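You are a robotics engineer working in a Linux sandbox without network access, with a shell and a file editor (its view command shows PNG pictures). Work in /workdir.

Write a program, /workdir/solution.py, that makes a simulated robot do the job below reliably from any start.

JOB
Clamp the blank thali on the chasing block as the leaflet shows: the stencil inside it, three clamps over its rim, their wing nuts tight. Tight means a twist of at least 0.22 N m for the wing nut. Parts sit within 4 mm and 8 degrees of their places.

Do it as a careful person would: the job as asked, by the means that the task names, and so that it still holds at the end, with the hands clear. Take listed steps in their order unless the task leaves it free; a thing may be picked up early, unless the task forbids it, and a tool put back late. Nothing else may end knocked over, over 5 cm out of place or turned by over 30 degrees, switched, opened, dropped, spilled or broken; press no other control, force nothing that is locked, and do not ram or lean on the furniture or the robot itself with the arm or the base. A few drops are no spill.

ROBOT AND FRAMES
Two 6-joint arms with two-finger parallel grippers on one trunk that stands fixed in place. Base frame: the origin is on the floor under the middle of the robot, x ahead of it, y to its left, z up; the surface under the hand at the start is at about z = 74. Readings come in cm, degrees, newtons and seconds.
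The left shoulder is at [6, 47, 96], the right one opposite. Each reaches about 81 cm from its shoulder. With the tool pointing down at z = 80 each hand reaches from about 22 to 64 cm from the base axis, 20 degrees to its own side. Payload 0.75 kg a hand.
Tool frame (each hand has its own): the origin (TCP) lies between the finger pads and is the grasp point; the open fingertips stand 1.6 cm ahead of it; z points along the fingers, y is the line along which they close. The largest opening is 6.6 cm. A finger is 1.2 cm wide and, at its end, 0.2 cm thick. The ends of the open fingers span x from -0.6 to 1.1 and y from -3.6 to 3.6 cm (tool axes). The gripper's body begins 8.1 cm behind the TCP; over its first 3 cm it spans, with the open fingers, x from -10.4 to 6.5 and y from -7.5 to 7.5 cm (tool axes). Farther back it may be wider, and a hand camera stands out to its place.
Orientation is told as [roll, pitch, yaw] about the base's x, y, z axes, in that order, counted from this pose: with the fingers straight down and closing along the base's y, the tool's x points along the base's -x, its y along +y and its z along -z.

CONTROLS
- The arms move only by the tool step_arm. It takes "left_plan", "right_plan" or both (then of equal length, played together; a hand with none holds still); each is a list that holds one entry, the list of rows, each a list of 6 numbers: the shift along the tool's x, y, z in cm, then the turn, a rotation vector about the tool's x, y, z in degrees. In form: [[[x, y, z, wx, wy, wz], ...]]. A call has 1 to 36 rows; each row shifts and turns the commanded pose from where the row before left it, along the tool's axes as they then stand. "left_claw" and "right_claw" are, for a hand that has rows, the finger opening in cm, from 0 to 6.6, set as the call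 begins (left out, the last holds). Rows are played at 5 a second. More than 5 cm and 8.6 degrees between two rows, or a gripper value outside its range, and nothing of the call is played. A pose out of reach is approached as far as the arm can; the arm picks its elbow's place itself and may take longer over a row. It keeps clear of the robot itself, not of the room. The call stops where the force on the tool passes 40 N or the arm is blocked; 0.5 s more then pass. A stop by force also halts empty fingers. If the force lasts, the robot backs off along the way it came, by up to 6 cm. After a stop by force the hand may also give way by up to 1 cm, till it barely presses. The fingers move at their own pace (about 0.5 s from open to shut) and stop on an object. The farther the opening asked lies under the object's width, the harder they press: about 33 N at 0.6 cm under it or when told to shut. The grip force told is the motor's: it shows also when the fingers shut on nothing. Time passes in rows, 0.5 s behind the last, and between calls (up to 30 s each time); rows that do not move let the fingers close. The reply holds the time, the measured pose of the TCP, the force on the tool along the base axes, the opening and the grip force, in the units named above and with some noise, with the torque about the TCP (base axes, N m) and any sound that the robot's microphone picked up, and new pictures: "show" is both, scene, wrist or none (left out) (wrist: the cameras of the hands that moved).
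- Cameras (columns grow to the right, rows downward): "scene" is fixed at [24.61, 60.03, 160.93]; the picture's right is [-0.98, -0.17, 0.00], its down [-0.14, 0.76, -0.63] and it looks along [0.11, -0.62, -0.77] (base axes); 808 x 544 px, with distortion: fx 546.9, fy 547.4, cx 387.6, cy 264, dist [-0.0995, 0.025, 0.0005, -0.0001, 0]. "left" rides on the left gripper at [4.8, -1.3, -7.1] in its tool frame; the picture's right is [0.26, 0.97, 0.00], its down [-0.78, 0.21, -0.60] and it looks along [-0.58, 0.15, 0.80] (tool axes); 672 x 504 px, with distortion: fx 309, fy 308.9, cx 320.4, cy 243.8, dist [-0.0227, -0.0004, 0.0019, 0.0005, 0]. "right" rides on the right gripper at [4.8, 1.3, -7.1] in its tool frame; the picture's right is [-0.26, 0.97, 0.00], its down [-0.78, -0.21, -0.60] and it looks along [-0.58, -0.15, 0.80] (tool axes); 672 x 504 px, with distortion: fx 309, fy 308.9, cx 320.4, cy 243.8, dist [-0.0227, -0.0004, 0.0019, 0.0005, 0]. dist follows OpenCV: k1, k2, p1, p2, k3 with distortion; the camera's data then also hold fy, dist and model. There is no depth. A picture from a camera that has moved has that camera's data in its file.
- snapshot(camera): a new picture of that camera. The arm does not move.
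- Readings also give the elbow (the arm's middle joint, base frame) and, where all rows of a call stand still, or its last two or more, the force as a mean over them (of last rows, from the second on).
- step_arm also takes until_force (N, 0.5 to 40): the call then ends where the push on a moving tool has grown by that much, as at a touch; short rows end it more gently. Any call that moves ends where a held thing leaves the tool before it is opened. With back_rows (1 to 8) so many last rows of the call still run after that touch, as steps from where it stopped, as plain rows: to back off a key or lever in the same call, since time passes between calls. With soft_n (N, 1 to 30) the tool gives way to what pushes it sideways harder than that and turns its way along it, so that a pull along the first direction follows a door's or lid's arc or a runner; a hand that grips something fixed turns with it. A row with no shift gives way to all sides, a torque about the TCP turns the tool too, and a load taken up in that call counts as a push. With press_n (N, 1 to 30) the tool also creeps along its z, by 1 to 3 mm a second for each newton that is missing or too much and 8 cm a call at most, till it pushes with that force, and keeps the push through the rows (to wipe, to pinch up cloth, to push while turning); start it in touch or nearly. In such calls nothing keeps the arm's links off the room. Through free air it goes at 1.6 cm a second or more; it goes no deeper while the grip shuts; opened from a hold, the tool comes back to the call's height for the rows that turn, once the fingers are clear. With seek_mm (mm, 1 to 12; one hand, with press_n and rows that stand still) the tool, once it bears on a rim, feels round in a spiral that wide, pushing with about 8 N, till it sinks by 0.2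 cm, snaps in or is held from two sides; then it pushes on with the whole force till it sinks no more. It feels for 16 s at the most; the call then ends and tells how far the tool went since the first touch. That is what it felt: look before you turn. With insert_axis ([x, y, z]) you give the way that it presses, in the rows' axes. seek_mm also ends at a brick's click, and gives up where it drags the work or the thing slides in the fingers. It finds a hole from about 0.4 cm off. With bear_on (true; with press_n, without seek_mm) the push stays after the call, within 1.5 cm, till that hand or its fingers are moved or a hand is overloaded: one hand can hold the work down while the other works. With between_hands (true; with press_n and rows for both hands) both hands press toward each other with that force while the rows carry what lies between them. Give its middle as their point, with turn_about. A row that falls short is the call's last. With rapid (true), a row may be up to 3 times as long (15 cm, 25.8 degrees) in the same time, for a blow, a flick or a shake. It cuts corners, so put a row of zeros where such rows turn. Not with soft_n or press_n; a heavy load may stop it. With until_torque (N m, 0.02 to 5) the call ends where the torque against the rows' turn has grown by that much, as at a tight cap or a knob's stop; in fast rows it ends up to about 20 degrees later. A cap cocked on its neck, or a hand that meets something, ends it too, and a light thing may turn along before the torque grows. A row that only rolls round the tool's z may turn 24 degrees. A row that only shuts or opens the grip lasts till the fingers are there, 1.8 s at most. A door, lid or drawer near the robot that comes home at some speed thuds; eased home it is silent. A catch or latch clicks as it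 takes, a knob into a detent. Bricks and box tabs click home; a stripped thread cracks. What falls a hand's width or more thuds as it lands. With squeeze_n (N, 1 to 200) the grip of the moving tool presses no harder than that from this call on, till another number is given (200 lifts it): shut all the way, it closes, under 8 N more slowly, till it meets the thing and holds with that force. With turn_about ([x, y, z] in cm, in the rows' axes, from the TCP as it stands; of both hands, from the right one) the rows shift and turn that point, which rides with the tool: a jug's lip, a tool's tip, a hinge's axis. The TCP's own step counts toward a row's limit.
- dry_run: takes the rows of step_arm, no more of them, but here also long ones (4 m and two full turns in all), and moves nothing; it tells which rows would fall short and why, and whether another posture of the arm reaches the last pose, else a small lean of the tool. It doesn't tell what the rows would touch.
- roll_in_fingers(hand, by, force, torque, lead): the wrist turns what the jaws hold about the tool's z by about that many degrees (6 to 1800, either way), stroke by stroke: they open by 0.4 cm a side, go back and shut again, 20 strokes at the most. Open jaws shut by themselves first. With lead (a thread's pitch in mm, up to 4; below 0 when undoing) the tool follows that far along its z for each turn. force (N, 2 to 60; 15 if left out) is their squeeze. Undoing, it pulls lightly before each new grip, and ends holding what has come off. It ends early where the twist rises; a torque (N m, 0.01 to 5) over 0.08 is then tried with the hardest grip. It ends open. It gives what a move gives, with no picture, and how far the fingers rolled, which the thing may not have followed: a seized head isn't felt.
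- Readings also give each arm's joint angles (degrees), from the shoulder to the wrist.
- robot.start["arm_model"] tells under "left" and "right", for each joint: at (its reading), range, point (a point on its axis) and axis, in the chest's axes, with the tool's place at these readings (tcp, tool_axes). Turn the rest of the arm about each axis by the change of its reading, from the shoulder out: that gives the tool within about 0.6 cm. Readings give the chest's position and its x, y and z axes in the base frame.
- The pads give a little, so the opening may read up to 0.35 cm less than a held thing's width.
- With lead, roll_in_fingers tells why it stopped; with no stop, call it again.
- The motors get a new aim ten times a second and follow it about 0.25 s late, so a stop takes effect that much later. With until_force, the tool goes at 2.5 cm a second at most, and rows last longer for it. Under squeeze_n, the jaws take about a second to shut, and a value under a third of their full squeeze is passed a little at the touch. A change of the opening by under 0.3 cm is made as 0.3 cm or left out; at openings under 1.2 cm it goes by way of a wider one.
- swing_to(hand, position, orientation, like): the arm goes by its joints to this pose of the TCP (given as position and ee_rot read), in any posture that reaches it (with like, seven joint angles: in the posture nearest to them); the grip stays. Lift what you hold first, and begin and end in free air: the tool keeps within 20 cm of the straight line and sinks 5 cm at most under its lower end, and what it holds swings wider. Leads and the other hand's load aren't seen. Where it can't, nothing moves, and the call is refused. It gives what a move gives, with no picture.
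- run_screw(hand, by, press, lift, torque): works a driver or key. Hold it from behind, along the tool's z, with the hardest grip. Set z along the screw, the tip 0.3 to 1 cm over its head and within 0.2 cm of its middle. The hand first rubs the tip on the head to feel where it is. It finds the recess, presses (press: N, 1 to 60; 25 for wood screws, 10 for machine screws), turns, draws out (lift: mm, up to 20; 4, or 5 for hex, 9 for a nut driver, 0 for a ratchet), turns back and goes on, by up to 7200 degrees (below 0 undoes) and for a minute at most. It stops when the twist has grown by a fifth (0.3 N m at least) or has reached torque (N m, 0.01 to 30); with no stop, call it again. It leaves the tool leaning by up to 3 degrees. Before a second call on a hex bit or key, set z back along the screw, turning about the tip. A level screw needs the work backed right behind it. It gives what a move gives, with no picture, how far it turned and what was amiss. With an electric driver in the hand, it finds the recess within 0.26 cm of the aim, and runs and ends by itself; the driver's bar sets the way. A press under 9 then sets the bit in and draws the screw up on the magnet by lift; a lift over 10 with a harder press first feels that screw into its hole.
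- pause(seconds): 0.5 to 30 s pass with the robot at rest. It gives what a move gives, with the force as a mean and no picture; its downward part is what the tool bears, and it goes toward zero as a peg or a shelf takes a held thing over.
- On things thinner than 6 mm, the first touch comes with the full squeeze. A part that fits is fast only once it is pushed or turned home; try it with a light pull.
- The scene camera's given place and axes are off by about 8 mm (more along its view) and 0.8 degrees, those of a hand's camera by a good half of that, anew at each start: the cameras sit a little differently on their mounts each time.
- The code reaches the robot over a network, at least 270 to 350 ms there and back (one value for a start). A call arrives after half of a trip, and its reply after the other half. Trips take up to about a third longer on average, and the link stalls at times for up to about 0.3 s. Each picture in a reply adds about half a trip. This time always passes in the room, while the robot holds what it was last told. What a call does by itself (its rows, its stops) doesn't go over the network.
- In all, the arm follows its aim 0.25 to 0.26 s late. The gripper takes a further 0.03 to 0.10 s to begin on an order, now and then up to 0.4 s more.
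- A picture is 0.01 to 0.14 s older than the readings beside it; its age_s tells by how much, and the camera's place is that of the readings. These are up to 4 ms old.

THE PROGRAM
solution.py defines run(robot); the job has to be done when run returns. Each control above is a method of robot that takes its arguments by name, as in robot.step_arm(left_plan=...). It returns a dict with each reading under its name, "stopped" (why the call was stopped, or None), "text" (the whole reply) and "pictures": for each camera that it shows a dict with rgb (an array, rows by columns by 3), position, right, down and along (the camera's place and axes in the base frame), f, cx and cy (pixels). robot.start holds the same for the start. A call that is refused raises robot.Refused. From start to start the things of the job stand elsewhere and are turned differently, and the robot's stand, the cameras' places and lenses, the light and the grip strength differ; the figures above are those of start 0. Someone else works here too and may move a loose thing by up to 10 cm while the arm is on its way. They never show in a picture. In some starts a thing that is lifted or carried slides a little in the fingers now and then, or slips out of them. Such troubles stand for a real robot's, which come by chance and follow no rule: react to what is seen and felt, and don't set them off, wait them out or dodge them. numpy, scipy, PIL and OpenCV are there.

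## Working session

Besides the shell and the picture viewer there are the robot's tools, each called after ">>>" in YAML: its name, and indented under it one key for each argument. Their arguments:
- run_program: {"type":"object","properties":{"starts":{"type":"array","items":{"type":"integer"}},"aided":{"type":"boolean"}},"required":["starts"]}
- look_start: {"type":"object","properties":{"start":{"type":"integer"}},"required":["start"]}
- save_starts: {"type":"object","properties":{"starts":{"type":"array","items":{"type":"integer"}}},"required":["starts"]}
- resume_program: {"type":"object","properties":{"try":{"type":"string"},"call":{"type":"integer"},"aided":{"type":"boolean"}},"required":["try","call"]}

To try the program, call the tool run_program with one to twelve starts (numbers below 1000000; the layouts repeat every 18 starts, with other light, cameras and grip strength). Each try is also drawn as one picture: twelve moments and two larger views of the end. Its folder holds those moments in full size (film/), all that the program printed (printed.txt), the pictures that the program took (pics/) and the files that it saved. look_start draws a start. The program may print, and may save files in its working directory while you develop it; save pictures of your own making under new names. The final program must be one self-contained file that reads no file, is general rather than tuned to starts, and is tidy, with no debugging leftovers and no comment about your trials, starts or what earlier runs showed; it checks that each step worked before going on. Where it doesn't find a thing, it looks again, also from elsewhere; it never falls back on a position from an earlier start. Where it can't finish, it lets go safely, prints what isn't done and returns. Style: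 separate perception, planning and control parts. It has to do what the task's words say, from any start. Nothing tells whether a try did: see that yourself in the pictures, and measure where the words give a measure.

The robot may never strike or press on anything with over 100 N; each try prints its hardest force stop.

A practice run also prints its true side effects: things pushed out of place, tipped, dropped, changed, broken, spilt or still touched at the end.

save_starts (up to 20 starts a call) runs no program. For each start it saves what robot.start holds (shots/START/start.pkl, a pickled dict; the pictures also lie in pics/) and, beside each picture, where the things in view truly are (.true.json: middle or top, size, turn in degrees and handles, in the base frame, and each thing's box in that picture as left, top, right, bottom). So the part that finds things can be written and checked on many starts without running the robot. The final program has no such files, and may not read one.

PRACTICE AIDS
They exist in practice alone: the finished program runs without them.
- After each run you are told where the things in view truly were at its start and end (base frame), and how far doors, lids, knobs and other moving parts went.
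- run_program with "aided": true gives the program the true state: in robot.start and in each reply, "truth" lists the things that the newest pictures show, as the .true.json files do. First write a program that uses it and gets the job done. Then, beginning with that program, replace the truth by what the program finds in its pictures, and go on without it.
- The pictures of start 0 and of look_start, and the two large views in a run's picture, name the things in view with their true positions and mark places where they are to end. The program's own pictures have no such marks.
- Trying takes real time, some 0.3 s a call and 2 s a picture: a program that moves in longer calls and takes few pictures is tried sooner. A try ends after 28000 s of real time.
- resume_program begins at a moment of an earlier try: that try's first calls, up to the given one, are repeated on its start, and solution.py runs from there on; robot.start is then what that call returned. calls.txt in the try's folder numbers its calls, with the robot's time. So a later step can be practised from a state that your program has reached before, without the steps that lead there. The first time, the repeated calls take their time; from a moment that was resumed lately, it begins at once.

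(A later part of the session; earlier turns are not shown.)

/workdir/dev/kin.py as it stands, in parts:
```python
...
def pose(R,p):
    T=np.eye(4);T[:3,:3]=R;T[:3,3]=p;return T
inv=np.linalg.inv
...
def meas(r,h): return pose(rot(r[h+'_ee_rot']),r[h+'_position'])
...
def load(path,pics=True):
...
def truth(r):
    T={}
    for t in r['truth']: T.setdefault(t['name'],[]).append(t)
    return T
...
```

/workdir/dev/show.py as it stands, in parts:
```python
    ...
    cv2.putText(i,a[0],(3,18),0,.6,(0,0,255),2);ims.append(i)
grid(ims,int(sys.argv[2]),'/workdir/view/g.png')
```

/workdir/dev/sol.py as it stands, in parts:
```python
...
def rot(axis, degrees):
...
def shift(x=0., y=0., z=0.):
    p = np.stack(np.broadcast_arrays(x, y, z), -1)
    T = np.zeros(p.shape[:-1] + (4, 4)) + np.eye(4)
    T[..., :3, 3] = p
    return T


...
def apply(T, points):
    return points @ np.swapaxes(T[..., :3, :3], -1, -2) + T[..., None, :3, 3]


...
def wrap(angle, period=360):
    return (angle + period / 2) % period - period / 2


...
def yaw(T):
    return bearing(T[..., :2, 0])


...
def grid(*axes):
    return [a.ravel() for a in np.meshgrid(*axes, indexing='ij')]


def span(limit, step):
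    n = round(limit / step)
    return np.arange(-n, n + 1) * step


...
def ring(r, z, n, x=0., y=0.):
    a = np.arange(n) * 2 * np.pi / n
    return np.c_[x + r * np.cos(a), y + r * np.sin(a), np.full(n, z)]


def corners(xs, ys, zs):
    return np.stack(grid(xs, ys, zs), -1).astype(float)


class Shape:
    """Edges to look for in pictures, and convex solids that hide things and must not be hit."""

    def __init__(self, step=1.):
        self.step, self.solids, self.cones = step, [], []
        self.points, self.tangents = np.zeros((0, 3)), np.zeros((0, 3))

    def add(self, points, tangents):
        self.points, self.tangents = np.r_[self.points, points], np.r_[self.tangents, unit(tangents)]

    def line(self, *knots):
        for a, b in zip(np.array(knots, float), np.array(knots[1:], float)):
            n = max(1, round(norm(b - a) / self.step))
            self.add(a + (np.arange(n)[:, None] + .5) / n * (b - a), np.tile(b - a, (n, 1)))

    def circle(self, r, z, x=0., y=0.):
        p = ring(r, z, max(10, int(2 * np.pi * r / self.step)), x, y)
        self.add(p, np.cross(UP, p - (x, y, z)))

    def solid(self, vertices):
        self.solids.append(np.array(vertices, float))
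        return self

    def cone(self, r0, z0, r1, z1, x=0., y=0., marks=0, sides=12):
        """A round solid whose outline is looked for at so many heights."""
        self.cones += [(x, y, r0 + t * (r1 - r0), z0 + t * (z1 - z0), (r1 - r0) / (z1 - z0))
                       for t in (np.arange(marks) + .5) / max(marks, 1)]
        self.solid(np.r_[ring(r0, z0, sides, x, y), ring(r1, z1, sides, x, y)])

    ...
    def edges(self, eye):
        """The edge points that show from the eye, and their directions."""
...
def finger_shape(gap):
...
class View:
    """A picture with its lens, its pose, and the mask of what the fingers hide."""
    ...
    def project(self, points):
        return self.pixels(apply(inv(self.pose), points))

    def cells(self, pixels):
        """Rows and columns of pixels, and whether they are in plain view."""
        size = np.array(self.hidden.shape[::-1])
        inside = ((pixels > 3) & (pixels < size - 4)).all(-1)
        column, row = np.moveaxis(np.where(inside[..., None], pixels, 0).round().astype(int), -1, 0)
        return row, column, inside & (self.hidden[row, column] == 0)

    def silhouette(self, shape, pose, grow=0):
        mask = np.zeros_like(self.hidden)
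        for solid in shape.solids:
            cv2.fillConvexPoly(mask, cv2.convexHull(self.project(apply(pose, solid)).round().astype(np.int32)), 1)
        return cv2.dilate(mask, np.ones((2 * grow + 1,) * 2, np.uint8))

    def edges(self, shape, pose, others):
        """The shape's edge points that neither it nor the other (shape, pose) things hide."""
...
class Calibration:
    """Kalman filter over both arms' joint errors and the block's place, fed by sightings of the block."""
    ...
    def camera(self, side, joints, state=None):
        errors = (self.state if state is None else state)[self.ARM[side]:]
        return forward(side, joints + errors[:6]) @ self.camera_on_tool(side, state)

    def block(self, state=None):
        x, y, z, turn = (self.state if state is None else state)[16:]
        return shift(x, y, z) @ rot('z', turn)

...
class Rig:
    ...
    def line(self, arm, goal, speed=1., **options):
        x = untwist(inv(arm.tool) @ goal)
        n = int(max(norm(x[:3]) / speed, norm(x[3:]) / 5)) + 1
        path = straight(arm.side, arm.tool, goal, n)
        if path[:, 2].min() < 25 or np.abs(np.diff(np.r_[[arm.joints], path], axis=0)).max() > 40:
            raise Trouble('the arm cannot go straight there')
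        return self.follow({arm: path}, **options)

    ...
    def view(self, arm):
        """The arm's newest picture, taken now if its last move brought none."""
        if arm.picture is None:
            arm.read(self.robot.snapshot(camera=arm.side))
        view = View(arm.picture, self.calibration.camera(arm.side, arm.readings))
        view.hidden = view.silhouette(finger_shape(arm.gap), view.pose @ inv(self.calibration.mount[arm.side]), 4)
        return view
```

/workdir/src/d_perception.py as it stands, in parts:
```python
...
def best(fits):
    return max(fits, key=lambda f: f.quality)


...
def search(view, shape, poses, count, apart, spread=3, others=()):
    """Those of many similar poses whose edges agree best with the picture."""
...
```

>>> run_program:
  starts: [18,19,20,21,22,23,24,25]
  aided: true

```text
start 18: the program ran to its end; ended at 173 s after 46 calls; force stops 0; side effects: none; picture: runs/015_start18/film.png
truly, at the start (base frame, cm): chasing block middle [40.7, -2.1, 79.9], turned -92.0 degrees; blank brass thali middle [47.6, 25.2, 76.2], turned -2.0 degrees; leaf stencil middle [49.0, -35.6, 76.9], turned 60.0 degrees; step clamp middle [36.0, -20.3, 75.8], turned 1.0 degrees; step clamp middle [25.7, -26.1, 75.8], turned 95.0 degrees; step clamp middle [25.6, -36.9, 75.1], turned -55.0 degrees; wing nut middle [24.5, 15.9, 75.0], turned -69.0 degrees; wing nut middle [23.0, 26.3, 74.8], turned -70.0 degrees; wing nut middle [31.1, 18.2, 76.0], turned -132.0 degrees; chasing set board middle [40.2, -2.0, 76.2], turned -92.0 degrees; chasing block leaflet middle [72.0, 0.7, 87.3], turned -100.0 degrees
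truly, at the end (base frame, cm): chasing block middle [40.7, -2.1, 79.9], turned -92.0 degrees; blank brass thali middle [47.6, 25.2, 76.2], turned -2.0 degrees; leaf stencil middle [49.0, -35.6, 76.9], turned 60.0 degrees; step clamp middle [36.0, -20.3, 75.8], turned 1.0 degrees; step clamp middle [25.7, -26.1, 75.8], turned 95.0 degrees; step clamp middle [25.6, -36.9, 75.1], turned -55.0 degrees; wing nut middle [24.5, 15.9, 75.0], turned -69.0 degrees; wing nut middle [23.0, 26.3, 74.8], turned -70.0 degrees; wing nut middle [31.1, 18.2, 76.0], turned -132.0 degrees; chasing set board middle [40.2, -2.0, 76.2], turned -92.0 degrees
right mount 0.94 [-0.46 -0.26  0.12  0.3   0.06 -0.38]
left mount 0.94 [-0.08 -0.04  0.48  0.18  0.13  0.28]
[ 0.44 -0.22  0.11 -0.54  0.63 -0.88  0.04  0.17 -0.38 -0.14 -0.1   1.65 -0.09 -0.3  -0.1   0.14 40.8  -1.85 75.32 -1.76] TRUE [40.7, -2.1, 79.9] -92.0

start 19: the program ran to its end; ended at 181 s after 47 calls; force stops 0; side effects: none; picture: runs/015_start19/film.png
truly, at the start (base frame, cm): chasing block middle [41.6, -6.6, 79.9], turned -90.0 degrees; blank brass thali middle [45.3, 24.7, 76.2], turned 105.0 degrees; leaf stencil middle [50.6, -39.8, 76.9], turned 167.0 degrees; step clamp middle [25.3, -38.8, 75.2], turned -59.0 degrees; step clamp middle [37.1, -25.7, 75.8], turned 122.0 degrees; step clamp middle [37.3, -33.2, 75.8], turned -74.0 degrees; wing nut middle [41.2, 11.3, 76.0], turned 1.0 degrees; wing nut middle [26.0, 31.2, 74.8], turned 156.0 degrees; wing nut middle [29.6, 19.9, 76.0], turned -92.0 degrees; chasing set board middle [41.1, -6.6, 76.2], turned -90.0 degrees
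truly, at the end (base frame, cm): chasing block middle [41.6, -6.6, 79.9], turned -90.0 degrees; blank brass thali middle [45.3, 24.7, 76.2], turned 105.0 degrees; leaf stencil middle [50.6, -39.8, 76.9], turned 167.0 degrees; step clamp middle [25.3, -38.8, 75.2], turned -59.0 degrees; step clamp middle [37.1, -25.7, 75.8], turned 122.0 degrees; step clamp middle [37.3, -33.2, 75.8], turned -74.0 degrees; wing nut middle [41.2, 11.3, 76.0], turned 1.0 degrees; wing nut middle [26.0, 31.2, 74.8], turned 156.0 degrees; wing nut middle [29.6, 19.9, 76.0], turned -92.0 degrees; chasing set board middle [41.1, -6.6, 76.2], turned -90.0 degrees
right mount 0.93 [ 0.22  0.05  0.33 -0.44 -0.34  0.08]
left mount 0.9 [-0.24 -0.05  0.02 -0.24  0.43  0.17]
[ 0.01  0.25 -0.14  0.41  1.44 -0.17 -0.07  0.07  0.2  -0.07  0.01 -0.44  0.69  2.26 -0.06  0.13 41.29 -6.57 75.24  0.14] TRUE [41.6, -6.6, 79.9] -90.0

start 20: the program ran to its end; ended at 172 s after 45 calls; force stops 0; side effects: none; picture: runs/015_start20/film.png
truly, at the start (base frame, cm): chasing block middle [52.1, -5.4, 79.9], turned -90.0 degrees; blank brass thali middle [56.1, 20.1, 76.2], turned -90.0 degrees; leaf stencil middle [57.4, -30.4, 76.9], turned -90.0 degrees; step clamp middle [36.7, -23.6, 75.1], turned -173.0 degrees; step clamp middle [35.8, -40.4, 75.1], turned -116.0 degrees; step clamp middle [45.9, -42.5, 75.2], turned 72.0 degrees; wing nut middle [35.5, 27.9, 75.0], turned 177.0 degrees; wing nut middle [34.7, 19.2, 74.9], turned 10.0 degrees; wing nut middle [40.3, 20.1, 75.9], turned 88.0 degrees; chasing set board middle [51.6, -5.4, 76.2], turned -90.0 degrees
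truly, at the end (base frame, cm): chasing block middle [52.1, -5.4, 79.9], turned -90.0 degrees; blank brass thali middle [56.1, 20.1, 76.2], turned -90.0 degrees; leaf stencil middle [57.4, -30.4, 76.9], turned -90.0 degrees; step clamp middle [36.7, -23.6, 75.1], turned -173.0 degrees; step clamp middle [35.8, -40.4, 75.1], turned -116.0 degrees; step clamp middle [45.9, -42.5, 75.2], turned 72.0 degrees; wing nut middle [35.5, 27.9, 75.0], turned 177.0 degrees; wing nut middle [34.7, 19.2, 74.9], turned 10.0 degrees; wing nut middle [40.3, 20.1, 75.9], turned 88.0 degrees
right mount 0.93 [-0.57  0.57  0.2  -0.21 -0.01 -0.17]
left mount 0.94 [ 0.21  0.12  0.6  -0.29 -0.04  0.54]
[ 0.07  0.26 -0.05  0.93  2.    0.95  0.01  0.21 -0.07 -0.04  0.11  0.79  0.44 -0.2  -0.18  0.1  51.73 -5.17 75.23  0.15] TRUE [52.1, -5.4, 79.9] -90.0

start 21: the program ran to its end; ended at 176 s after 46 calls; force stops 0; side effects: none; picture: runs/015_start21/film.png
truly, at the start (base frame, cm): chasing block middle [52.1, -5.4, 79.9], turned -90.0 degrees; blank brass thali middle [56.1, 20.1, 76.2], turned -90.0 degrees; leaf stencil middle [57.4, -30.4, 76.9], turned -90.0 degrees; step clamp middle [48.0, -44.8, 75.0], turned 30.0 degrees; step clamp middle [36.1, -34.0, 75.1], turned 148.0 degrees; step clamp middle [38.7, -23.5, 76.8], turned 145.0 degrees; wing nut middle [35.7, 21.2, 75.0], turned 128.0 degrees; wing nut middle [43.8, 19.6, 75.9], turned 118.0 degrees; wing nut middle [35.3, 29.4, 75.0], turned -173.0 degrees; chasing set board middle [51.6, -5.4, 76.2], turned -90.0 degrees
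truly, at the end (base frame, cm): chasing block middle [52.1, -5.4, 79.9], turned -90.0 degrees; blank brass thali middle [56.1, 20.1, 76.2], turned -90.0 degrees; leaf stencil middle [53.2, -27.6, 76.9], turned -91.0 degrees; step clamp middle [48.0, -44.8, 75.0], turned 30.0 degrees; step clamp middle [36.1, -34.0, 75.1], turned 148.0 degrees; step clamp middle [38.7, -23.5, 76.8], turned 145.0 degrees; wing nut middle [35.7, 21.2, 75.0], turned 128.0 degrees; wing nut middle [43.8, 19.6, 75.9], turned 118.0 degrees; wing nut middle [35.3, 29.4, 75.0], turned -173.0 degrees; chasing set board middle [51.6, -5.4, 76.2], turned -90.0 degrees
right mount 0.94 [-0.42  0.37 -0.36 -0.47 -0.04 -0.06]
left mount 0.94 [-0.34  0.07  0.32 -0.33 -0.08 -0.08]
[-1.03  0.22 -0.23  0.82 -1.59  1.68  0.07  0.12  0.09  0.21 -0.08 -2.5   2.15 -4.18 -0.11  0.02 51.94 -6.09 75.2  -0.79] TRUE [52.1, -5.4, 79.9] -90.0

start 22: the program ran to its end; ended at 175 s after 46 calls; force stops 0; side effects: none; picture: runs/015_start22/film.png
truly, at the start (base frame, cm): chasing block middle [52.1, -5.4, 79.9], turned -90.0 degrees; blank brass thali middle [57.1, 30.1, 76.2], turned 15.0 degrees; leaf stencil middle [58.3, -40.7, 76.9], turned 120.0 degrees; step clamp middle [35.9, -24.0, 75.2], turned 22.0 degrees; step clamp middle [36.9, -31.8, 75.8], turned -94.0 degrees; step clamp middle [42.1, -43.2, 75.2], turned 116.0 degrees; wing nut middle [43.5, 14.2, 76.0], turned -88.0 degrees; wing nut middle [35.1, 15.7, 75.0], turned 25.0 degrees; wing nut middle [34.7, -14.6, 74.8], turned -121.0 degrees; chasing set board middle [51.6, -5.4, 76.2], turned -90.0 degrees
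truly, at the end (base frame, cm): chasing block middle [52.1, -5.4, 79.9], turned -90.0 degrees; blank brass thali middle [57.1, 30.1, 76.2], turned 15.0 degrees; leaf stencil middle [58.3, -40.7, 76.9], turned 120.0 degrees; step clamp middle [35.9, -24.0, 75.2], turned 22.0 degrees; step clamp middle [36.9, -31.8, 75.8], turned -94.0 degrees; step clamp middle [42.1, -43.2, 75.2], turned 116.0 degrees; wing nut middle [43.5, 14.2, 76.0], turned -88.0 degrees; wing nut middle [35.1, 15.7, 75.0], turned 25.0 degrees; wing nut middle [34.7, -14.6, 74.8], turned -121.0 degrees; chasing set board middle [51.6, -5.4, 76.2], turned -90.0 degrees
right mount 0.94 [ 0.1   0.15  0.22 -0.27 -0.34  0.1 ]
left mount 0.94 [-0.52  0.03 -0.15 -0.4   0.14  0.39]
[-1.22  0.15 -0.39  2.93 -2.08  1.81 -0.01  0.11 -2.76 -0.3  -0.02  6.51  0.31  0.49 -0.06  0.05 52.69 -5.41 75.36 -0.47] TRUE [52.1, -5.4, 79.9] -90.0

start 23: the program ran to its end; ended at 175 s after 45 calls; force stops 0; side effects: none; picture: runs/015_start23/film.png
truly, at the start (base frame, cm): chasing block middle [51.0, -3.8, 79.9], turned -92.0 degrees; blank brass thali middle [59.1, 26.0, 76.2], turned -94.0 degrees; leaf stencil middle [59.5, -36.8, 76.9], turned -95.0 degrees; step clamp middle [44.0, -20.4, 75.8], turned -82.0 degrees; step clamp middle [33.9, -28.8, 75.2], turned -65.0 degrees; step clamp middle [38.2, -40.4, 75.1], turned -164.0 degrees; wing nut middle [43.0, 14.8, 76.0], turned 113.0 degrees; wing nut middle [42.6, 24.1, 76.0], turned -19.0 degrees; wing nut middle [37.2, 14.9, 75.9], turned -94.0 degrees; chasing set board middle [50.5, -3.7, 76.2], turned -92.0 degrees
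truly, at the end (base frame, cm): chasing block middle [51.0, -3.8, 79.9], turned -92.0 degrees; blank brass thali middle [59.1, 26.0, 76.2], turned -94.0 degrees; leaf stencil middle [59.5, -36.8, 76.9], turned -95.0 degrees; step clamp middle [44.0, -20.4, 75.8], turned -82.0 degrees; step clamp middle [33.9, -28.8, 75.2], turned -65.0 degrees; step clamp middle [38.2, -40.4, 75.1], turned -164.0 degrees; wing nut middle [43.0, 14.8, 76.0], turned 113.0 degrees; wing nut middle [42.6, 24.1, 76.0], turned -19.0 degrees; wing nut middle [37.2, 14.9, 75.9], turned -94.0 degrees
right mount 0.95 [-0.01  0.03 -0.36  0.05  0.28 -0.44]
left mount 0.94 [ 0.08  0.16  0.51 -0.09  0.3   0.45]
[ 0.   -0.14  0.02  0.53  1.5  -1.32  0.05  0.03 -0.02 -0.31 -0.01  1.17  0.31 -3.1  -0.21  0.03 50.8  -3.52 75.37 -2.02] TRUE [51.0, -3.8, 79.9] -92.0

start 24: the program ran to its end; ended at 166 s after 45 calls; force stops 0; side effects: none; picture: runs/015_start24/film.png
truly, at the start (base frame, cm): chasing block middle [47.1, -0.4, 79.9], turned -90.0 degrees; blank brass thali middle [51.5, 27.2, 76.2], turned 2.0 degrees; leaf stencil middle [52.0, -33.7, 76.9], turned 96.0 degrees; step clamp middle [30.3, 4.4, 75.0], turned 121.0 degrees; step clamp middle [32.0, -36.3, 74.8], turned -38.0 degrees; step clamp middle [31.6, -22.2, 75.1], turned -125.0 degrees; wing nut middle [35.9, 37.8, 74.7], turned 171.0 degrees; wing nut middle [29.9, 13.2, 74.9], turned -25.0 degrees; wing nut middle [29.9, -8.0, 74.9], turned 111.0 degrees; chasing set board middle [46.6, -0.4, 76.2], turned -90.0 degrees; chasing block leaflet middle [76.2, -0.4, 87.3], turned -95.0 degrees
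truly, at the end (base frame, cm): chasing block middle [47.1, -0.4, 79.9], turned -90.0 degrees; blank brass thali middle [51.5, 27.2, 76.2], turned 2.0 degrees; leaf stencil middle [52.0, -33.7, 76.9], turned 96.0 degrees; step clamp middle [30.3, 4.4, 75.0], turned 121.0 degrees; step clamp middle [32.0, -36.3, 74.8], turned -38.0 degrees; step clamp middle [31.6, -22.2, 75.1], turned -125.0 degrees; wing nut middle [35.9, 37.8, 74.7], turned 171.0 degrees; wing nut middle [29.9, 13.2, 74.9], turned -25.0 degrees; wing nut middle [29.9, -8.0, 74.9], turned 111.0 degrees
right mount 0.94 [ 0.63  0.39 -0.57  0.04  0.36  0.23]
left mount 0.93 [ 0.01 -0.44 -0.24  0.17  0.37 -0.15]
[ 0.19  0.05 -0.13  0.11 -0.01 -4.34 -0.04  0.02 -0.16 -0.06  0.16  0.54 -1.1   0.04 -0.05  0.03 47.38 -0.28 75.25  0.12] TRUE [47.1, -0.4, 79.9] -90.0

start 25: the program ran to its end; ended at 174 s after 45 calls; force stops 0; side effects: none; picture: runs/015_start25/film.png
truly, at the start (base frame, cm): chasing block middle [39.4, -11.6, 79.9], turned -9.0 degrees; blank brass thali middle [46.1, 15.1, 76.2], turned -90.0 degrees; leaf stencil middle [50.1, -42.2, 76.9], turned 91.0 degrees; step clamp middle [24.8, -45.7, 74.6], turned -84.0 degrees; step clamp middle [24.8, -35.3, 75.0], turned 118.0 degrees; step clamp middle [37.0, -42.6, 75.8], turned -54.0 degrees; wing nut middle [33.3, 19.5, 76.0], turned 75.0 degrees; wing nut middle [25.6, 16.3, 75.0], turned 8.0 degrees; wing nut middle [30.8, 27.1, 74.8], turned 138.0 degrees; chasing set board middle [41.6, -10.4, 76.2], turned -90.0 degrees; chasing block leaflet middle [72.3, -7.9, 87.3], turned -89.0 degrees
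truly, at the end (base frame, cm): chasing block middle [39.4, -11.6, 79.9], turned -9.0 degrees; blank brass thali middle [46.1, 15.1, 76.2], turned -90.0 degrees; leaf stencil middle [50.1, -42.2, 76.9], turned 91.0 degrees; step clamp middle [24.8, -45.7, 74.6], turned -84.0 degrees; step clamp middle [24.8, -35.3, 75.0], turned 118.0 degrees; step clamp middle [37.0, -42.6, 75.8], turned -54.0 degrees; wing nut middle [33.3, 19.5, 76.0], turned 75.0 degrees; wing nut middle [25.6, 16.3, 75.0], turned 8.0 degrees; wing nut middle [30.8, 27.1, 74.8], turned 138.0 degrees; chasing set board middle [41.6, -10.4, 76.2], turned -90.0 degrees
right mount 0.94 [-0.37 -0.22 -0.48 -0.56 -0.01  0.17]
left mount 0.94 [-0.72 -0.05 -0.11  0.24  0.57  0.63]
[ -0.75   0.37  -0.26   4.14   2.76   1.77   0.11   0.05   1.63   0.16   0.08  -1.8   -1.31  -3.49   0.03  -0.09  39.18 -11.09  75.19 -37.85] TRUE [39.4, -11.6, 79.9] -9.0
```

>>> run_program:
  starts: [26,27,28,29,31,33,34,35]
  aided: true

```text
start 26: the program ran to its end; ended at 170 s after 46 calls; force stops 0; side effects: none; picture: runs/016_start26/film.png
truly, at the start (base frame, cm): chasing block middle [51.4, -6.2, 79.9], turned -91.0 degrees; blank brass thali middle [55.6, 19.3, 76.2], turned -91.0 degrees; leaf stencil middle [56.4, -38.8, 76.9], turned 170.0 degrees; step clamp middle [49.4, -24.7, 75.8], turned -52.0 degrees; step clamp middle [35.1, -34.3, 75.2], turned -4.0 degrees; step clamp middle [32.6, -19.8, 75.0], turned 84.0 degrees; wing nut middle [34.7, 18.6, 75.0], turned -119.0 degrees; wing nut middle [33.7, 5.8, 74.8], turned 14.0 degrees; wing nut middle [41.3, 20.1, 75.9], turned 29.0 degrees; chasing set board middle [50.9, -6.2, 76.2], turned -91.0 degrees
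truly, at the end (base frame, cm): chasing block middle [51.4, -6.2, 79.9], turned -91.0 degrees; blank brass thali middle [55.6, 19.3, 76.2], turned -91.0 degrees; leaf stencil middle [56.4, -38.8, 76.9], turned 170.0 degrees; step clamp middle [49.4, -24.7, 75.8], turned -52.0 degrees; step clamp middle [35.1, -34.3, 75.2], turned -4.0 degrees; step clamp middle [32.6, -19.8, 75.0], turned 84.0 degrees; wing nut middle [34.7, 18.6, 75.0], turned -119.0 degrees; wing nut middle [33.7, 5.8, 74.8], turned 14.0 degrees; wing nut middle [41.3, 20.1, 75.9], turned 29.0 degrees; chasing set board middle [50.9, -6.2, 76.2], turned -91.0 degrees
right mount 0.94 [ 0.13  0.03 -0.65 -0.02  0.17  0.31]
left mount 0.94 [ 0.32 -0.12  0.28  0.16  0.58 -0.24]
[-0.43  0.37 -0.25 -0.38 -3.19 -0.17 -0.09  0.12 -0.99  0.07 -0.04  0.07  0.19  0.29 -0.13  0.05 51.99 -6.89 75.21 -1.53] TRUE [51.4, -6.2, 79.9] -91.0

start 27: the program ran to its end; ended at 179 s after 46 calls; force stops 0; side effects: none; picture: runs/016_start27/film.png
truly, at the start (base frame, cm): chasing block middle [37.1, -5.4, 79.9], turned -90.0 degrees; blank brass thali middle [41.1, 20.1, 76.2], turned -90.0 degrees; leaf stencil middle [42.4, -30.4, 76.9], turned -90.0 degrees; step clamp middle [20.2, -23.0, 74.6], turned 91.0 degrees; step clamp middle [23.5, -30.9, 76.8], turned -136.0 degrees; step clamp middle [30.5, -34.3, 76.8], turned 54.0 degrees; wing nut middle [24.3, 29.6, 76.0], turned -46.0 degrees; wing nut middle [28.5, 23.9, 75.9], turned -22.0 degrees; wing nut middle [23.2, 18.7, 75.9], turned -156.0 degrees; chasing set board middle [36.6, -5.4, 76.2], turned -90.0 degrees; chasing block leaflet middle [64.7, -7.4, 87.3], turned -88.0 degrees
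truly, at the end (base frame, cm): chasing block middle [37.1, -5.4, 79.9], turned -90.0 degrees; blank brass thali middle [41.1, 20.1, 76.2], turned -90.0 degrees; leaf stencil middle [42.4, -30.4, 76.9], turned -90.0 degrees; step clamp middle [20.2, -23.0, 74.6], turned 91.0 degrees; step clamp middle [23.5, -30.9, 76.8], turned -136.0 degrees; step clamp middle [30.5, -34.3, 76.8], turned 54.0 degrees; wing nut middle [24.3, 29.6, 76.0], turned -46.0 degrees; wing nut middle [28.5, 23.9, 75.9], turned -22.0 degrees; wing nut middle [23.2, 18.7, 75.9], turned -156.0 degrees; chasing set board middle [36.6, -5.4, 76.2], turned -90.0 degrees
right mount 0.94 [-0.01  0.26  0.38 -0.19 -0.11  0.32]
left mount 0.94 [-0.58  0.02 -0.31  0.26  0.65 -0.02]
[ 0.1  -0.08  0.2  -0.17 -1.78  2.29  0.05  0.09  1.7   0.37 -0.45 -4.29 -1.91  1.91 -0.13  0.15 37.65 -5.51 75.24  0.18] TRUE [37.1, -5.4, 79.9] -90.0

start 28: the program ran to its end; ended at 175 s after 45 calls; force stops 0; side effects: none; picture: runs/016_start28/film.png
truly, at the start (base frame, cm): chasing block middle [42.1, -10.4, 79.9], turned -90.0 degrees; blank brass thali middle [50.4, 24.1, 76.2], turned -57.0 degrees; leaf stencil middle [51.6, -43.1, 76.9], turned 90.0 degrees; step clamp middle [23.4, -29.7, 75.0], turned 81.0 degrees; step clamp middle [30.8, -47.9, 75.0], turned -33.0 degrees; step clamp middle [27.8, -38.5, 75.8], turned -82.0 degrees; wing nut middle [24.4, 19.4, 74.7], turned -90.0 degrees; wing nut middle [34.9, 26.6, 75.0], turned 11.0 degrees; wing nut middle [33.7, 14.8, 76.0], turned -11.0 degrees; chasing set board middle [41.6, -10.4, 76.2], turned -90.0 degrees; chasing block leaflet middle [68.6, -10.4, 87.3], turned -90.0 degrees
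truly, at the end (base frame, cm): chasing block middle [42.1, -10.4, 79.9], turned -90.0 degrees; blank brass thali middle [50.4, 24.1, 76.2], turned -57.0 degrees; leaf stencil middle [51.6, -43.1, 76.9], turned 90.0 degrees; step clamp middle [23.4, -29.7, 75.0], turned 81.0 degrees; step clamp middle [30.8, -47.9, 75.0], turned -33.0 degrees; step clamp middle [27.8, -38.5, 75.8], turned -82.0 degrees; wing nut middle [24.4, 19.4, 74.7], turned -90.0 degrees; wing nut middle [34.9, 26.6, 75.0], turned 11.0 degrees; wing nut middle [33.7, 14.8, 76.0], turned -11.0 degrees; chasing set board middle [41.6, -10.4, 76.2], turned -90.0 degrees
right mount 0.94 [ 0.14  0.01 -0.47 -0.21 -0.23 -0.43]
left mount 0.94 [-0.19 -0.41 -0.42  0.04  0.34 -0.07]
[  0.17   0.12  -0.02  -0.52   0.09   2.56  -0.08  -0.05   1.    -0.23   0.38  -2.41  -0.64   5.11   0.03   0.    42.06 -10.49  75.23   0.03] TRUE [42.1, -10.4, 79.9] -90.0

start 29: the program ran to its end; ended at 173 s after 45 calls; force stops 0; side effects: none; picture: runs/016_start29/film.png
truly, at the start (base frame, cm): chasing block middle [52.1, -5.4, 79.9], turned -90.0 degrees; blank brass thali middle [56.8, 29.9, 76.2], turned 39.0 degrees; leaf stencil middle [58.1, -34.3, 76.9], turned 84.0 degrees; step clamp middle [36.2, -23.0, 76.0], turned -170.0 degrees; step clamp middle [38.3, -30.2, 75.8], turned -86.0 degrees; step clamp middle [45.1, -44.6, 74.6], turned 109.0 degrees; wing nut middle [34.1, 30.7, 74.8], turned -60.0 degrees; wing nut middle [35.3, 24.1, 74.8], turned -93.0 degrees; wing nut middle [34.5, -1.8, 74.9], turned 31.0 degrees; chasing set board middle [51.6, -5.4, 76.2], turned -90.0 degrees
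truly, at the end (base frame, cm): chasing block middle [52.1, -5.4, 79.9], turned -90.0 degrees; blank brass thali middle [56.8, 29.9, 76.2], turned 39.0 degrees; leaf stencil middle [58.1, -34.3, 76.9], turned 84.0 degrees; step clamp middle [36.2, -23.0, 76.0], turned -170.0 degrees; step clamp middle [38.3, -30.2, 75.8], turned -86.0 degrees; step clamp middle [45.1, -44.6, 74.6], turned 109.0 degrees; wing nut middle [34.1, 30.7, 74.8], turned -60.0 degrees; wing nut middle [35.3, 24.1, 74.8], turned -93.0 degrees; wing nut middle [34.5, -1.8, 74.9], turned 31.0 degrees
right mount 0.94 [ 0.21 -0.04  0.78 -0.12  0.09 -0.36]
left mount 0.92 [-0.41 -0.18  1.33  0.14  0.48 -0.12]
[-0.04 -0.18  0.42  2.06  0.1   0.16 -0.05  0.09 -0.85 -0.39  0.13  4.15 -1.98  1.84 -0.11  0.05 52.43 -4.71 75.3   0.42] TRUE [52.1, -5.4, 79.9] -90.0

start 31: the program ran to its end; ended at 172 s after 45 calls; force stops 0; side effects: none; picture: runs/016_start31/film.png
truly, at the start (base frame, cm): chasing block middle [37.4, -3.9, 79.9], turned 179.0 degrees; blank brass thali middle [44.6, 32.0, 76.2], turned 18.0 degrees; leaf stencil middle [46.7, -28.6, 76.9], turned -90.0 degrees; step clamp middle [26.8, -21.1, 76.3], turned -164.0 degrees; step clamp middle [25.8, -33.0, 75.2], turned 41.0 degrees; step clamp middle [30.2, -40.7, 75.2], turned 116.0 degrees; wing nut middle [26.9, 33.2, 75.0], turned -86.0 degrees; wing nut middle [24.3, 20.5, 75.1], turned -90.0 degrees; wing nut middle [30.8, 15.6, 75.9], turned -145.0 degrees; chasing set board middle [40.7, -3.7, 76.2], turned -90.0 degrees; chasing block leaflet middle [69.9, -5.7, 87.3], turned -91.0 degrees
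truly, at the end (base frame, cm): chasing block middle [37.4, -3.9, 79.9], turned 179.0 degrees; blank brass thali middle [44.6, 32.0, 76.2], turned 18.0 degrees; leaf stencil middle [46.7, -28.6, 76.9], turned -90.0 degrees; step clamp middle [26.8, -21.1, 76.3], turned -164.0 degrees; step clamp middle [25.8, -33.0, 75.2], turned 41.0 degrees; step clamp middle [30.2, -40.7, 75.2], turned 116.0 degrees; wing nut middle [26.9, 33.2, 75.0], turned -86.0 degrees; wing nut middle [24.3, 20.5, 75.1], turned -90.0 degrees; wing nut middle [30.8, 15.6, 75.9], turned -145.0 degrees; chasing set board middle [40.7, -3.7, 76.2], turned -90.0 degrees
right mount 0.92 [-0.08  0.14  0.61 -0.71  0.09 -0.7 ]
left mount 0.94 [0.12 0.27 0.11 0.29 0.57 0.05]
[ 0.88 -0.2   0.18 -1.73 -1.3   1.47  0.08  0.2  -0.5  -0.32 -0.33  1.68 -1.37  2.29 -0.08  0.16 38.05 -3.77 75.29 29.44] TRUE [37.4, -3.9, 79.9] 179.0

start 33: the program ran to its end; ended at 175 s after 45 calls; force stops 0; side effects: none; picture: runs/016_start33/film.png
truly, at the start (base frame, cm): chasing block middle [47.1, -0.4, 79.9], turned -90.0 degrees; blank brass thali middle [53.7, 31.4, 76.2], turned -177.0 degrees; leaf stencil middle [52.4, -25.4, 76.9], turned -90.0 degrees; step clamp middle [29.1, 1.7, 75.0], turned 108.0 degrees; step clamp middle [30.0, -9.9, 74.6], turned 100.0 degrees; step clamp middle [48.1, -37.9, 75.0], turned -151.0 degrees; wing nut middle [30.6, 33.5, 75.0], turned 78.0 degrees; wing nut middle [38.8, 28.9, 75.9], turned 14.0 degrees; wing nut middle [33.8, 17.3, 75.9], turned 127.0 degrees; chasing set board middle [46.6, -0.4, 76.2], turned -90.0 degrees; chasing block leaflet middle [76.1, -1.6, 87.3], turned -84.0 degrees
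truly, at the end (base frame, cm): chasing block middle [47.1, -0.4, 79.9], turned -90.0 degrees; blank brass thali middle [53.7, 31.4, 76.2], turned -177.0 degrees; leaf stencil middle [52.4, -25.4, 76.9], turned -90.0 degrees; step clamp middle [29.1, 1.7, 75.0], turned 108.0 degrees; step clamp middle [30.0, -9.9, 74.6], turned 100.0 degrees; step clamp middle [48.1, -37.9, 75.0], turned -151.0 degrees; wing nut middle [38.8, 28.9, 75.9], turned 14.0 degrees
right mount 0.94 [-0.04 -0.19 -0.19  0.62 -0.3  -0.07]
left mount 0.93 [ 0.01  0.04 -0.33  0.21  0.36  0.5 ]
[ 0.99  0.2  -0.07 -1.61  2.31  0.95  0.04  0.08  3.06  0.3   0.2  -7.73 -0.58  1.3   0.05  0.14 46.75 -0.33 75.21  0.66] TRUE [47.1, -0.4, 79.9] -90.0

start 34: the program ran to its end; ended at 166 s after 45 calls; force stops 0; side effects: none; picture: runs/016_start34/film.png
truly, at the start (base frame, cm): chasing block middle [45.8, -0.2, 79.9], turned -91.0 degrees; blank brass thali middle [50.1, 25.2, 76.2], turned -91.0 degrees; leaf stencil middle [55.3, -33.6, 76.9], turned -175.0 degrees; step clamp middle [41.6, -17.4, 75.8], turned 23.0 degrees; step clamp middle [41.4, -30.8, 75.8], turned -11.0 degrees; step clamp middle [32.5, -33.7, 76.8], turned -89.0 degrees; wing nut middle [34.6, 18.1, 76.0], turned -90.0 degrees; wing nut middle [28.3, 16.4, 74.8], turned -112.0 degrees; chasing set board middle [45.3, -0.2, 76.2], turned -91.0 degrees
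truly, at the end (base frame, cm): chasing block middle [45.8, -0.2, 79.9], turned -91.0 degrees; blank brass thali middle [50.1, 25.2, 76.2], turned -91.0 degrees; leaf stencil middle [55.3, -33.6, 76.9], turned -175.0 degrees; step clamp middle [41.6, -17.4, 75.8], turned 23.0 degrees; step clamp middle [41.4, -30.8, 75.8], turned -11.0 degrees; step clamp middle [32.5, -33.7, 76.8], turned -89.0 degrees; wing nut middle [43.4, 37.5, 74.9], turned 71.0 degrees; wing nut middle [34.6, 18.1, 76.0], turned -90.0 degrees; wing nut middle [28.3, 16.4, 74.8], turned -112.0 degrees
right mount 0.94 [ 0.4   0.33 -0.87 -0.26 -0.45  0.46]
left mount 0.93 [ 0.13  0.56  0.62 -0.16  0.6  -0.31]
[ 0.53 -0.21  0.26 -0.52  1.06 -8.7   0.1   0.03  0.59 -0.02  0.2  -0.89 -0.54 -0.04  0.04  0.06 45.69 -0.07 75.25 -0.21] TRUE [45.8, -0.2, 79.9] -91.0

start 35: the program ran to its end; ended at 177 s after 45 calls; force stops 0; side effects: none; picture: runs/016_start35/film.png
truly, at the start (base frame, cm): chasing block middle [51.6, -4.5, 79.9], turned -91.0 degrees; blank brass thali middle [60.9, 29.1, 76.2], turned 112.0 degrees; leaf stencil middle [56.4, -29.6, 76.9], turned -91.0 degrees; step clamp middle [45.0, -43.1, 75.0], turned -178.0 degrees; step clamp middle [32.7, -8.1, 75.0], turned 70.0 degrees; step clamp middle [34.7, -22.0, 75.7], turned -149.0 degrees; wing nut middle [41.7, 31.2, 75.7], turned 111.0 degrees; wing nut middle [40.2, 13.5, 76.0], turned 40.0 degrees; wing nut middle [34.5, 5.0, 74.9], turned 52.0 degrees; chasing set board middle [51.1, -4.5, 76.2], turned -91.0 degrees
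truly, at the end (base frame, cm): chasing block middle [51.6, -4.5, 79.9], turned -91.0 degrees; blank brass thali middle [60.9, 29.1, 76.2], turned 112.0 degrees; leaf stencil middle [56.4, -29.6, 76.9], turned -91.0 degrees; step clamp middle [45.0, -43.1, 75.0], turned -178.0 degrees; step clamp middle [32.7, -8.1, 75.0], turned 70.0 degrees; step clamp middle [34.7, -22.0, 75.7], turned -149.0 degrees; wing nut middle [41.7, 31.2, 75.7], turned 111.0 degrees; wing nut middle [40.2, 13.5, 76.0], turned 40.0 degrees; wing nut middle [34.5, 5.0, 74.9], turned 52.0 degrees
right mount 0.94 [-0.15  0.15 -0.99 -0.31 -0.26 -0.11]
left mount 0.93 [ 0.14  0.56  0.22  0.18  0.34 -0.25]
[ 0.93 -0.24  0.02 -1.28  0.62  3.81  0.17  0.09 -0.16  0.06 -0.39  1.65 -1.34 -1.86  0.01 -0.01 51.97 -4.14 75.32 -0.63] TRUE [51.6, -4.5, 79.9] -91.0
```

```bash
cd /workdir; cat > dev/data.py <<'E'
from sol import *
import kin,pickle,glob,grid as G
np.set_printoptions(precision=2,suppress=True,linewidth=170)
RUNS=sorted(glob.glob('/workdir/runs/01[456]_start*'))
def loadrun(run):
    L=kin.load(run);state,mount,shots,TR=pickle.load(open(run+'/shots.pkl','rb'));cal=Calibration();cal.state=state;cal.mount=mount;V=[]
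    for n,side,q,tag in shots:
        v=View(L[n][2]['pictures'][side],cal.camera(side,q));v.hidden=v.silhouette(finger_shape(6.6),v.pose@inv(mount[side]),4);v.tag=tag;v.side=side;V.append(v)
    b=TR['chasing block'][0];B=cal.block();t=shift(*b['centre'][:2],75.2)@rot('z',b['yaw']+90);t=t@rot('z',120*round(yaw(inv(t)@B)/120))
    return cal,V,TR,B@inv(t)
def draw(view,items,sc=2,box=None,others=()):
    im=cv2.resize(view.rgb[:,:,::-1],None,fx=sc,fy=sc,interpolation=cv2.INTER_CUBIC)
    for it in items:
        P,_=view.edges(it[0],it[1],others)
        for u in (view.project(apply(it[1],P))+.5)*sc-.5: cv2.circle(im,tuple(int(a) for a in np.clip(u*8,-1e6,1e6)),6,it[2] if len(it)>2 else (0,0,255),-1,cv2.LINE_AA,3)
    if box is not None:
        c=view.project(np.array([box[0]]))[0];im=cv2.getRectSubPix(im,(int(box[1]*sc),)*2,tuple(map(float,c*sc)))
    return im
def show(ims,cols):G.grid(ims,cols,'/workdir/view/g.png')
E
cat > dev/t9.py <<'E'
from data import *
ims=[]
for run in RUNS[2:5]:
    cal,V,TR,E=loadrun(run);b=TR['chasing set board'][0];Bd=E@shift(*b['centre'][:2],75.2)@rot('z',b['yaw']+90)
    x,y=np.meshgrid(np.arange(20,-25,-.125),np.arange(50,-50,-.125),indexing='ij');P=apply(Bd,np.stack([x,y,0*x],-1).reshape(-1,3));acc=[]
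    for v in V:
        if v.tag!='survey':continue
        r,c,ok=v.cells(v.project(P));acc.append(np.where(ok[:,None],v.rgb[r,c],np.nan))
    im=np.nan_to_num(np.nanmedian(acc,0)).reshape(*x.shape,3)[...,::-1].astype(np.uint8).copy()
    for a in range(-40,41,10):cv2.putText(im,str(a),(int((50-a)*8),12),0,.4,(0,0,255));cv2.line(im,(int((50-a)*8),0),(int((50-a)*8),20),(0,0,255))
    ims.append(im)
ims.append(np.vstack([np.hstack([cv2.resize(v.rgb[:,:,::-1],(240,180)) for v in V[k:k+3]]) for k in(0,3)]))
show(ims,2)
E
cd dev; python3 t9.py 2>/dev/null
```

```text
(no output)
```

View /workdir/view/g.png

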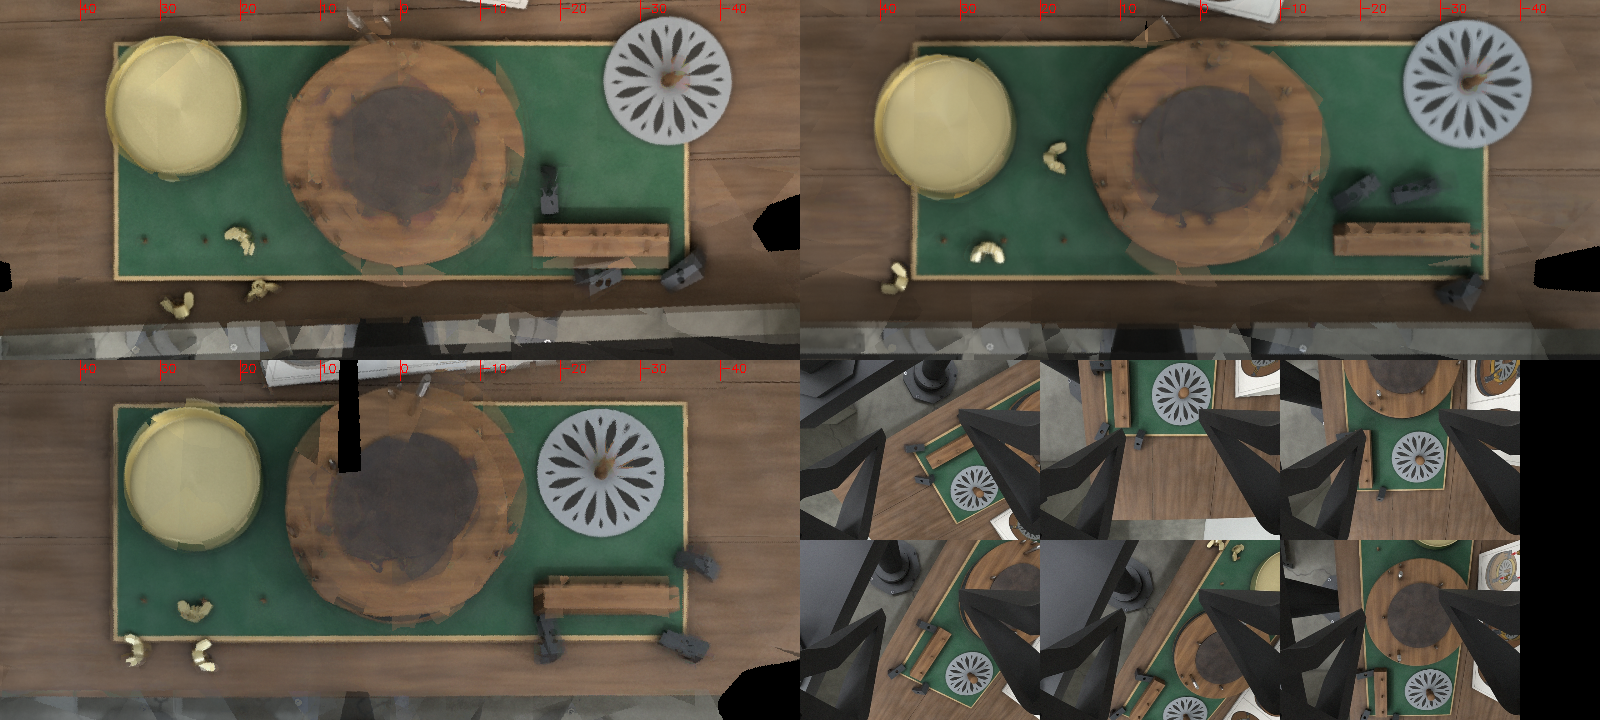

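```bash
cd /workdir/dev; cat > t10.py <<'E'
from data import *
def board(p):
    s=Shape(.3);ix,iy,x0,x1,y0,y1,h,pr,ph,px,rr,rh,fz=p
    for x,y,z in((ix,iy,0),(15,36,fz),(15,36,-1.2)):s.line((x,y,z),(-x,y,z),(-x,-y,z),(x,-y,z),(x,y,z))
    s.solid(corners((-15,15),(-36,36),(-1.2,0)))
    for z in(0,h):s.line((x0,y0,z),(x1,y0,z),(x1,y1,z),(x0,y1,z),(x0,y0,z))
    s.solid(corners((x0,x1),(y0,y1),(0,h)))
    for y in(17,24.5,32):s.cone(pr,0,pr,ph,px,y,marks=4);s.circle(pr,ph,px,y)
    for y in(-19.5,-25,-30.5):s.cone(rr,h,rr,rh,px,y,marks=4);s.circle(rr,rh,px,y)
    return s
def opt(make,p,obs,steps,slack=(.5,2)):
    p=np.array(p,float)
    def score(p):
        s=make(p);return np.mean([fit([v],s,T,(2,),slack,o).quality for v,T,o in obs])
    for d in steps:
        s=make(p);obs=[(v,fit([v],s,T,(6,3,2),slack,o).pose,o) for v,T,o in obs];cur=score(p)
        for i in range(len(p)):
            for sg in(1,-1):
                while True:
                    q=p.copy();q[i]+=sg*d;n=score(q)
                    if n>cur+1e-5:p,cur=q,n
                    else:break
        print(d,round(cur,3),p.round(2).tolist(),flush=True)
    return p,obs
obs=[]
for run in RUNS[2:8]:
    cal,V,TR,E=loadrun(run);b=TR['chasing set board'][0];Bd=E@shift(*b['centre'][:2],75.2)@rot('z',b['yaw']+90)
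    obs+=[(v,Bd,[(BLOCK,cal.block())]) for v in V if isinstance(v.tag,tuple)][::3]
p,obs=opt(board,[14.4,35.4,-11.8,-8.2,-33.5,-16.5,2,.35,1,-10,.3,3.2,0],obs,(.2,.1,.05))
ims=[draw(v,[(board(p),T)],1,others=o) for v,T,o in (obs[1],obs[4])]
def thali(p):
    s=Shape(.35)
    for r,z in((p[0],2),(p[1],2),(p[2],p[3])):s.circle(r,z)
    wall=np.stack([ring(r,z,24) for r in(p[1]+.07,p[2]) for z in(0,2)],1)
    for k in range(24):s.solid(np.r_[wall[k-1],wall[k]])
    s.cone(8,0,8,.2)
    return s
def stencil(p):
    s=Shape(.3);s.circle(p[0],.15);s.cone(7.9,0,7.9,.15,sides=24);s.cone(p[1],p[2],p[1],p[3],marks=8);s.cone(p[1],p[3],p[4],3.4,marks=3)
    for k in range(12):
        for sg in(-1,1):s.line(*apply(rot('z',30*k),np.array([(r,sg*w,.15) for r,w in((p[5],0),(3.5,p[6]),(4.5,p[7]),(5.3,p[8]),(6.1,p[9]),(p[10],0))])))
    return s
o1,o2=[],[]
for run in('013_start14','013_start3'):
    L=kin.load('../runs/'+run);X=pickle.load(open(f'../runs/{run}/X.pkl','rb'));TR=kin.truth(L[0][2])
    for e in L[39:]:
        for side,pic in (e[2].get('pictures') or {}).items():
            v=View(pic,kin.meas(e[2],side)@X[side]);v.hidden=v.silhouette(finger_shape(6.6),kin.meas(e[2],side),4)
            t=TR['blank brass thali' if side=='left' else 'leaf stencil'][0];S=THALI if side=='left' else stencil([7.95,1.1,1.2,2.8,.7,2,.3,.55,.6,.35,7])
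            T=shift(*t['centre'][:2],75.2)@rot('z',t['yaw']);g=search(v,S,shift(*grid(span(3,.25),span(3,.25),span(1,.5)))@T,4,.5)
            f=best(fit([v],S,a@rot('z',b),(12,8,5,3,2),(1,5)) for a in g for b in(0,10,20));print(side,round(f.quality,2),round(wrap(yaw(f.pose)-t['yaw'],30),1),end='; ')
            (o1 if side=='left' else o2).append((v,f.pose,[]))
p,o1=opt(thali,[8.5,8.3,8.5,.1],o1,(.1,.03));ims.append(draw(o1[2][0],[(thali(p),o1[2][1])],1))
p,o2=opt(stencil,[7.95,1.1,1.2,2.8,.7,2,.3,.55,.6,.35,7],o2,(.2,.08,.03));ims.append(draw(o2[-1][0],[(stencil(p),o2[-1][1])],1))
show(ims,2)
E
time python3 t10.py
```

```text
0.2 0.742 [14.4, 35.4, -11.8, -8.2, -33.5, -16.5, 2.2, 0.35, 0.4, -10.0, 0.5, 2.8, -1.2]
0.1 0.756 [14.4, 35.4, -11.9, -8.1, -33.5, -16.5, 2.2, 0.35, 0.5, -10.0, 0.5, 2.9, -1.2]
0.05 0.8 [14.4, 35.4, -11.9, -8.1, -33.55, -16.55, 2.2, 0.3, 0.75, -10.0, 0.5, 2.9, -1.15]
left 0.71 10.0; left 0.67 -0.0; left 0.66 -0.0; left 0.59 -10.0; left 0.74 10.0; left 0.7 -10.0; right 0.89 -7.8; right 0.87 -7.7; right 0.86 -7.6; right 0.85 -7.6; right 0.87 -7.4; right 0.79 -7.7; left 0.7 10.0; left 0.67 -0.0; left 0.68 -0.0; left 0.59 -10.0; left 0.72 10.0; left 0.81 -0.0; right 0.91 9.2; right 0.9 9.0; right 0.88 8.8; right 0.89 9.0; right 0.88 8.6; right 0.82 9.2; 0.1 0.685 [8.5, 8.3, 8.5, 0.0]
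0.03 0.686 [8.5, 8.3, 8.53, -0.03]
0.2 0.902 [7.95, 1.1, 0.8, 3.0, 0.9, 2.4, 0.3, 0.55, 0.6, 0.35, 7.0]
0.08 0.944 [7.95, 1.18, 1.44, 2.84, 0.82, 2.4, 0.3, 0.47, 0.6, 0.35, 6.92]
0.03 0.959 [7.95, 1.18, 1.41, 2.84, 0.79, 2.4, 0.3, 0.5, 0.57, 0.35, 6.92]
real	0m36.964s
user	0m56.936s
sys	0m0.349s
```

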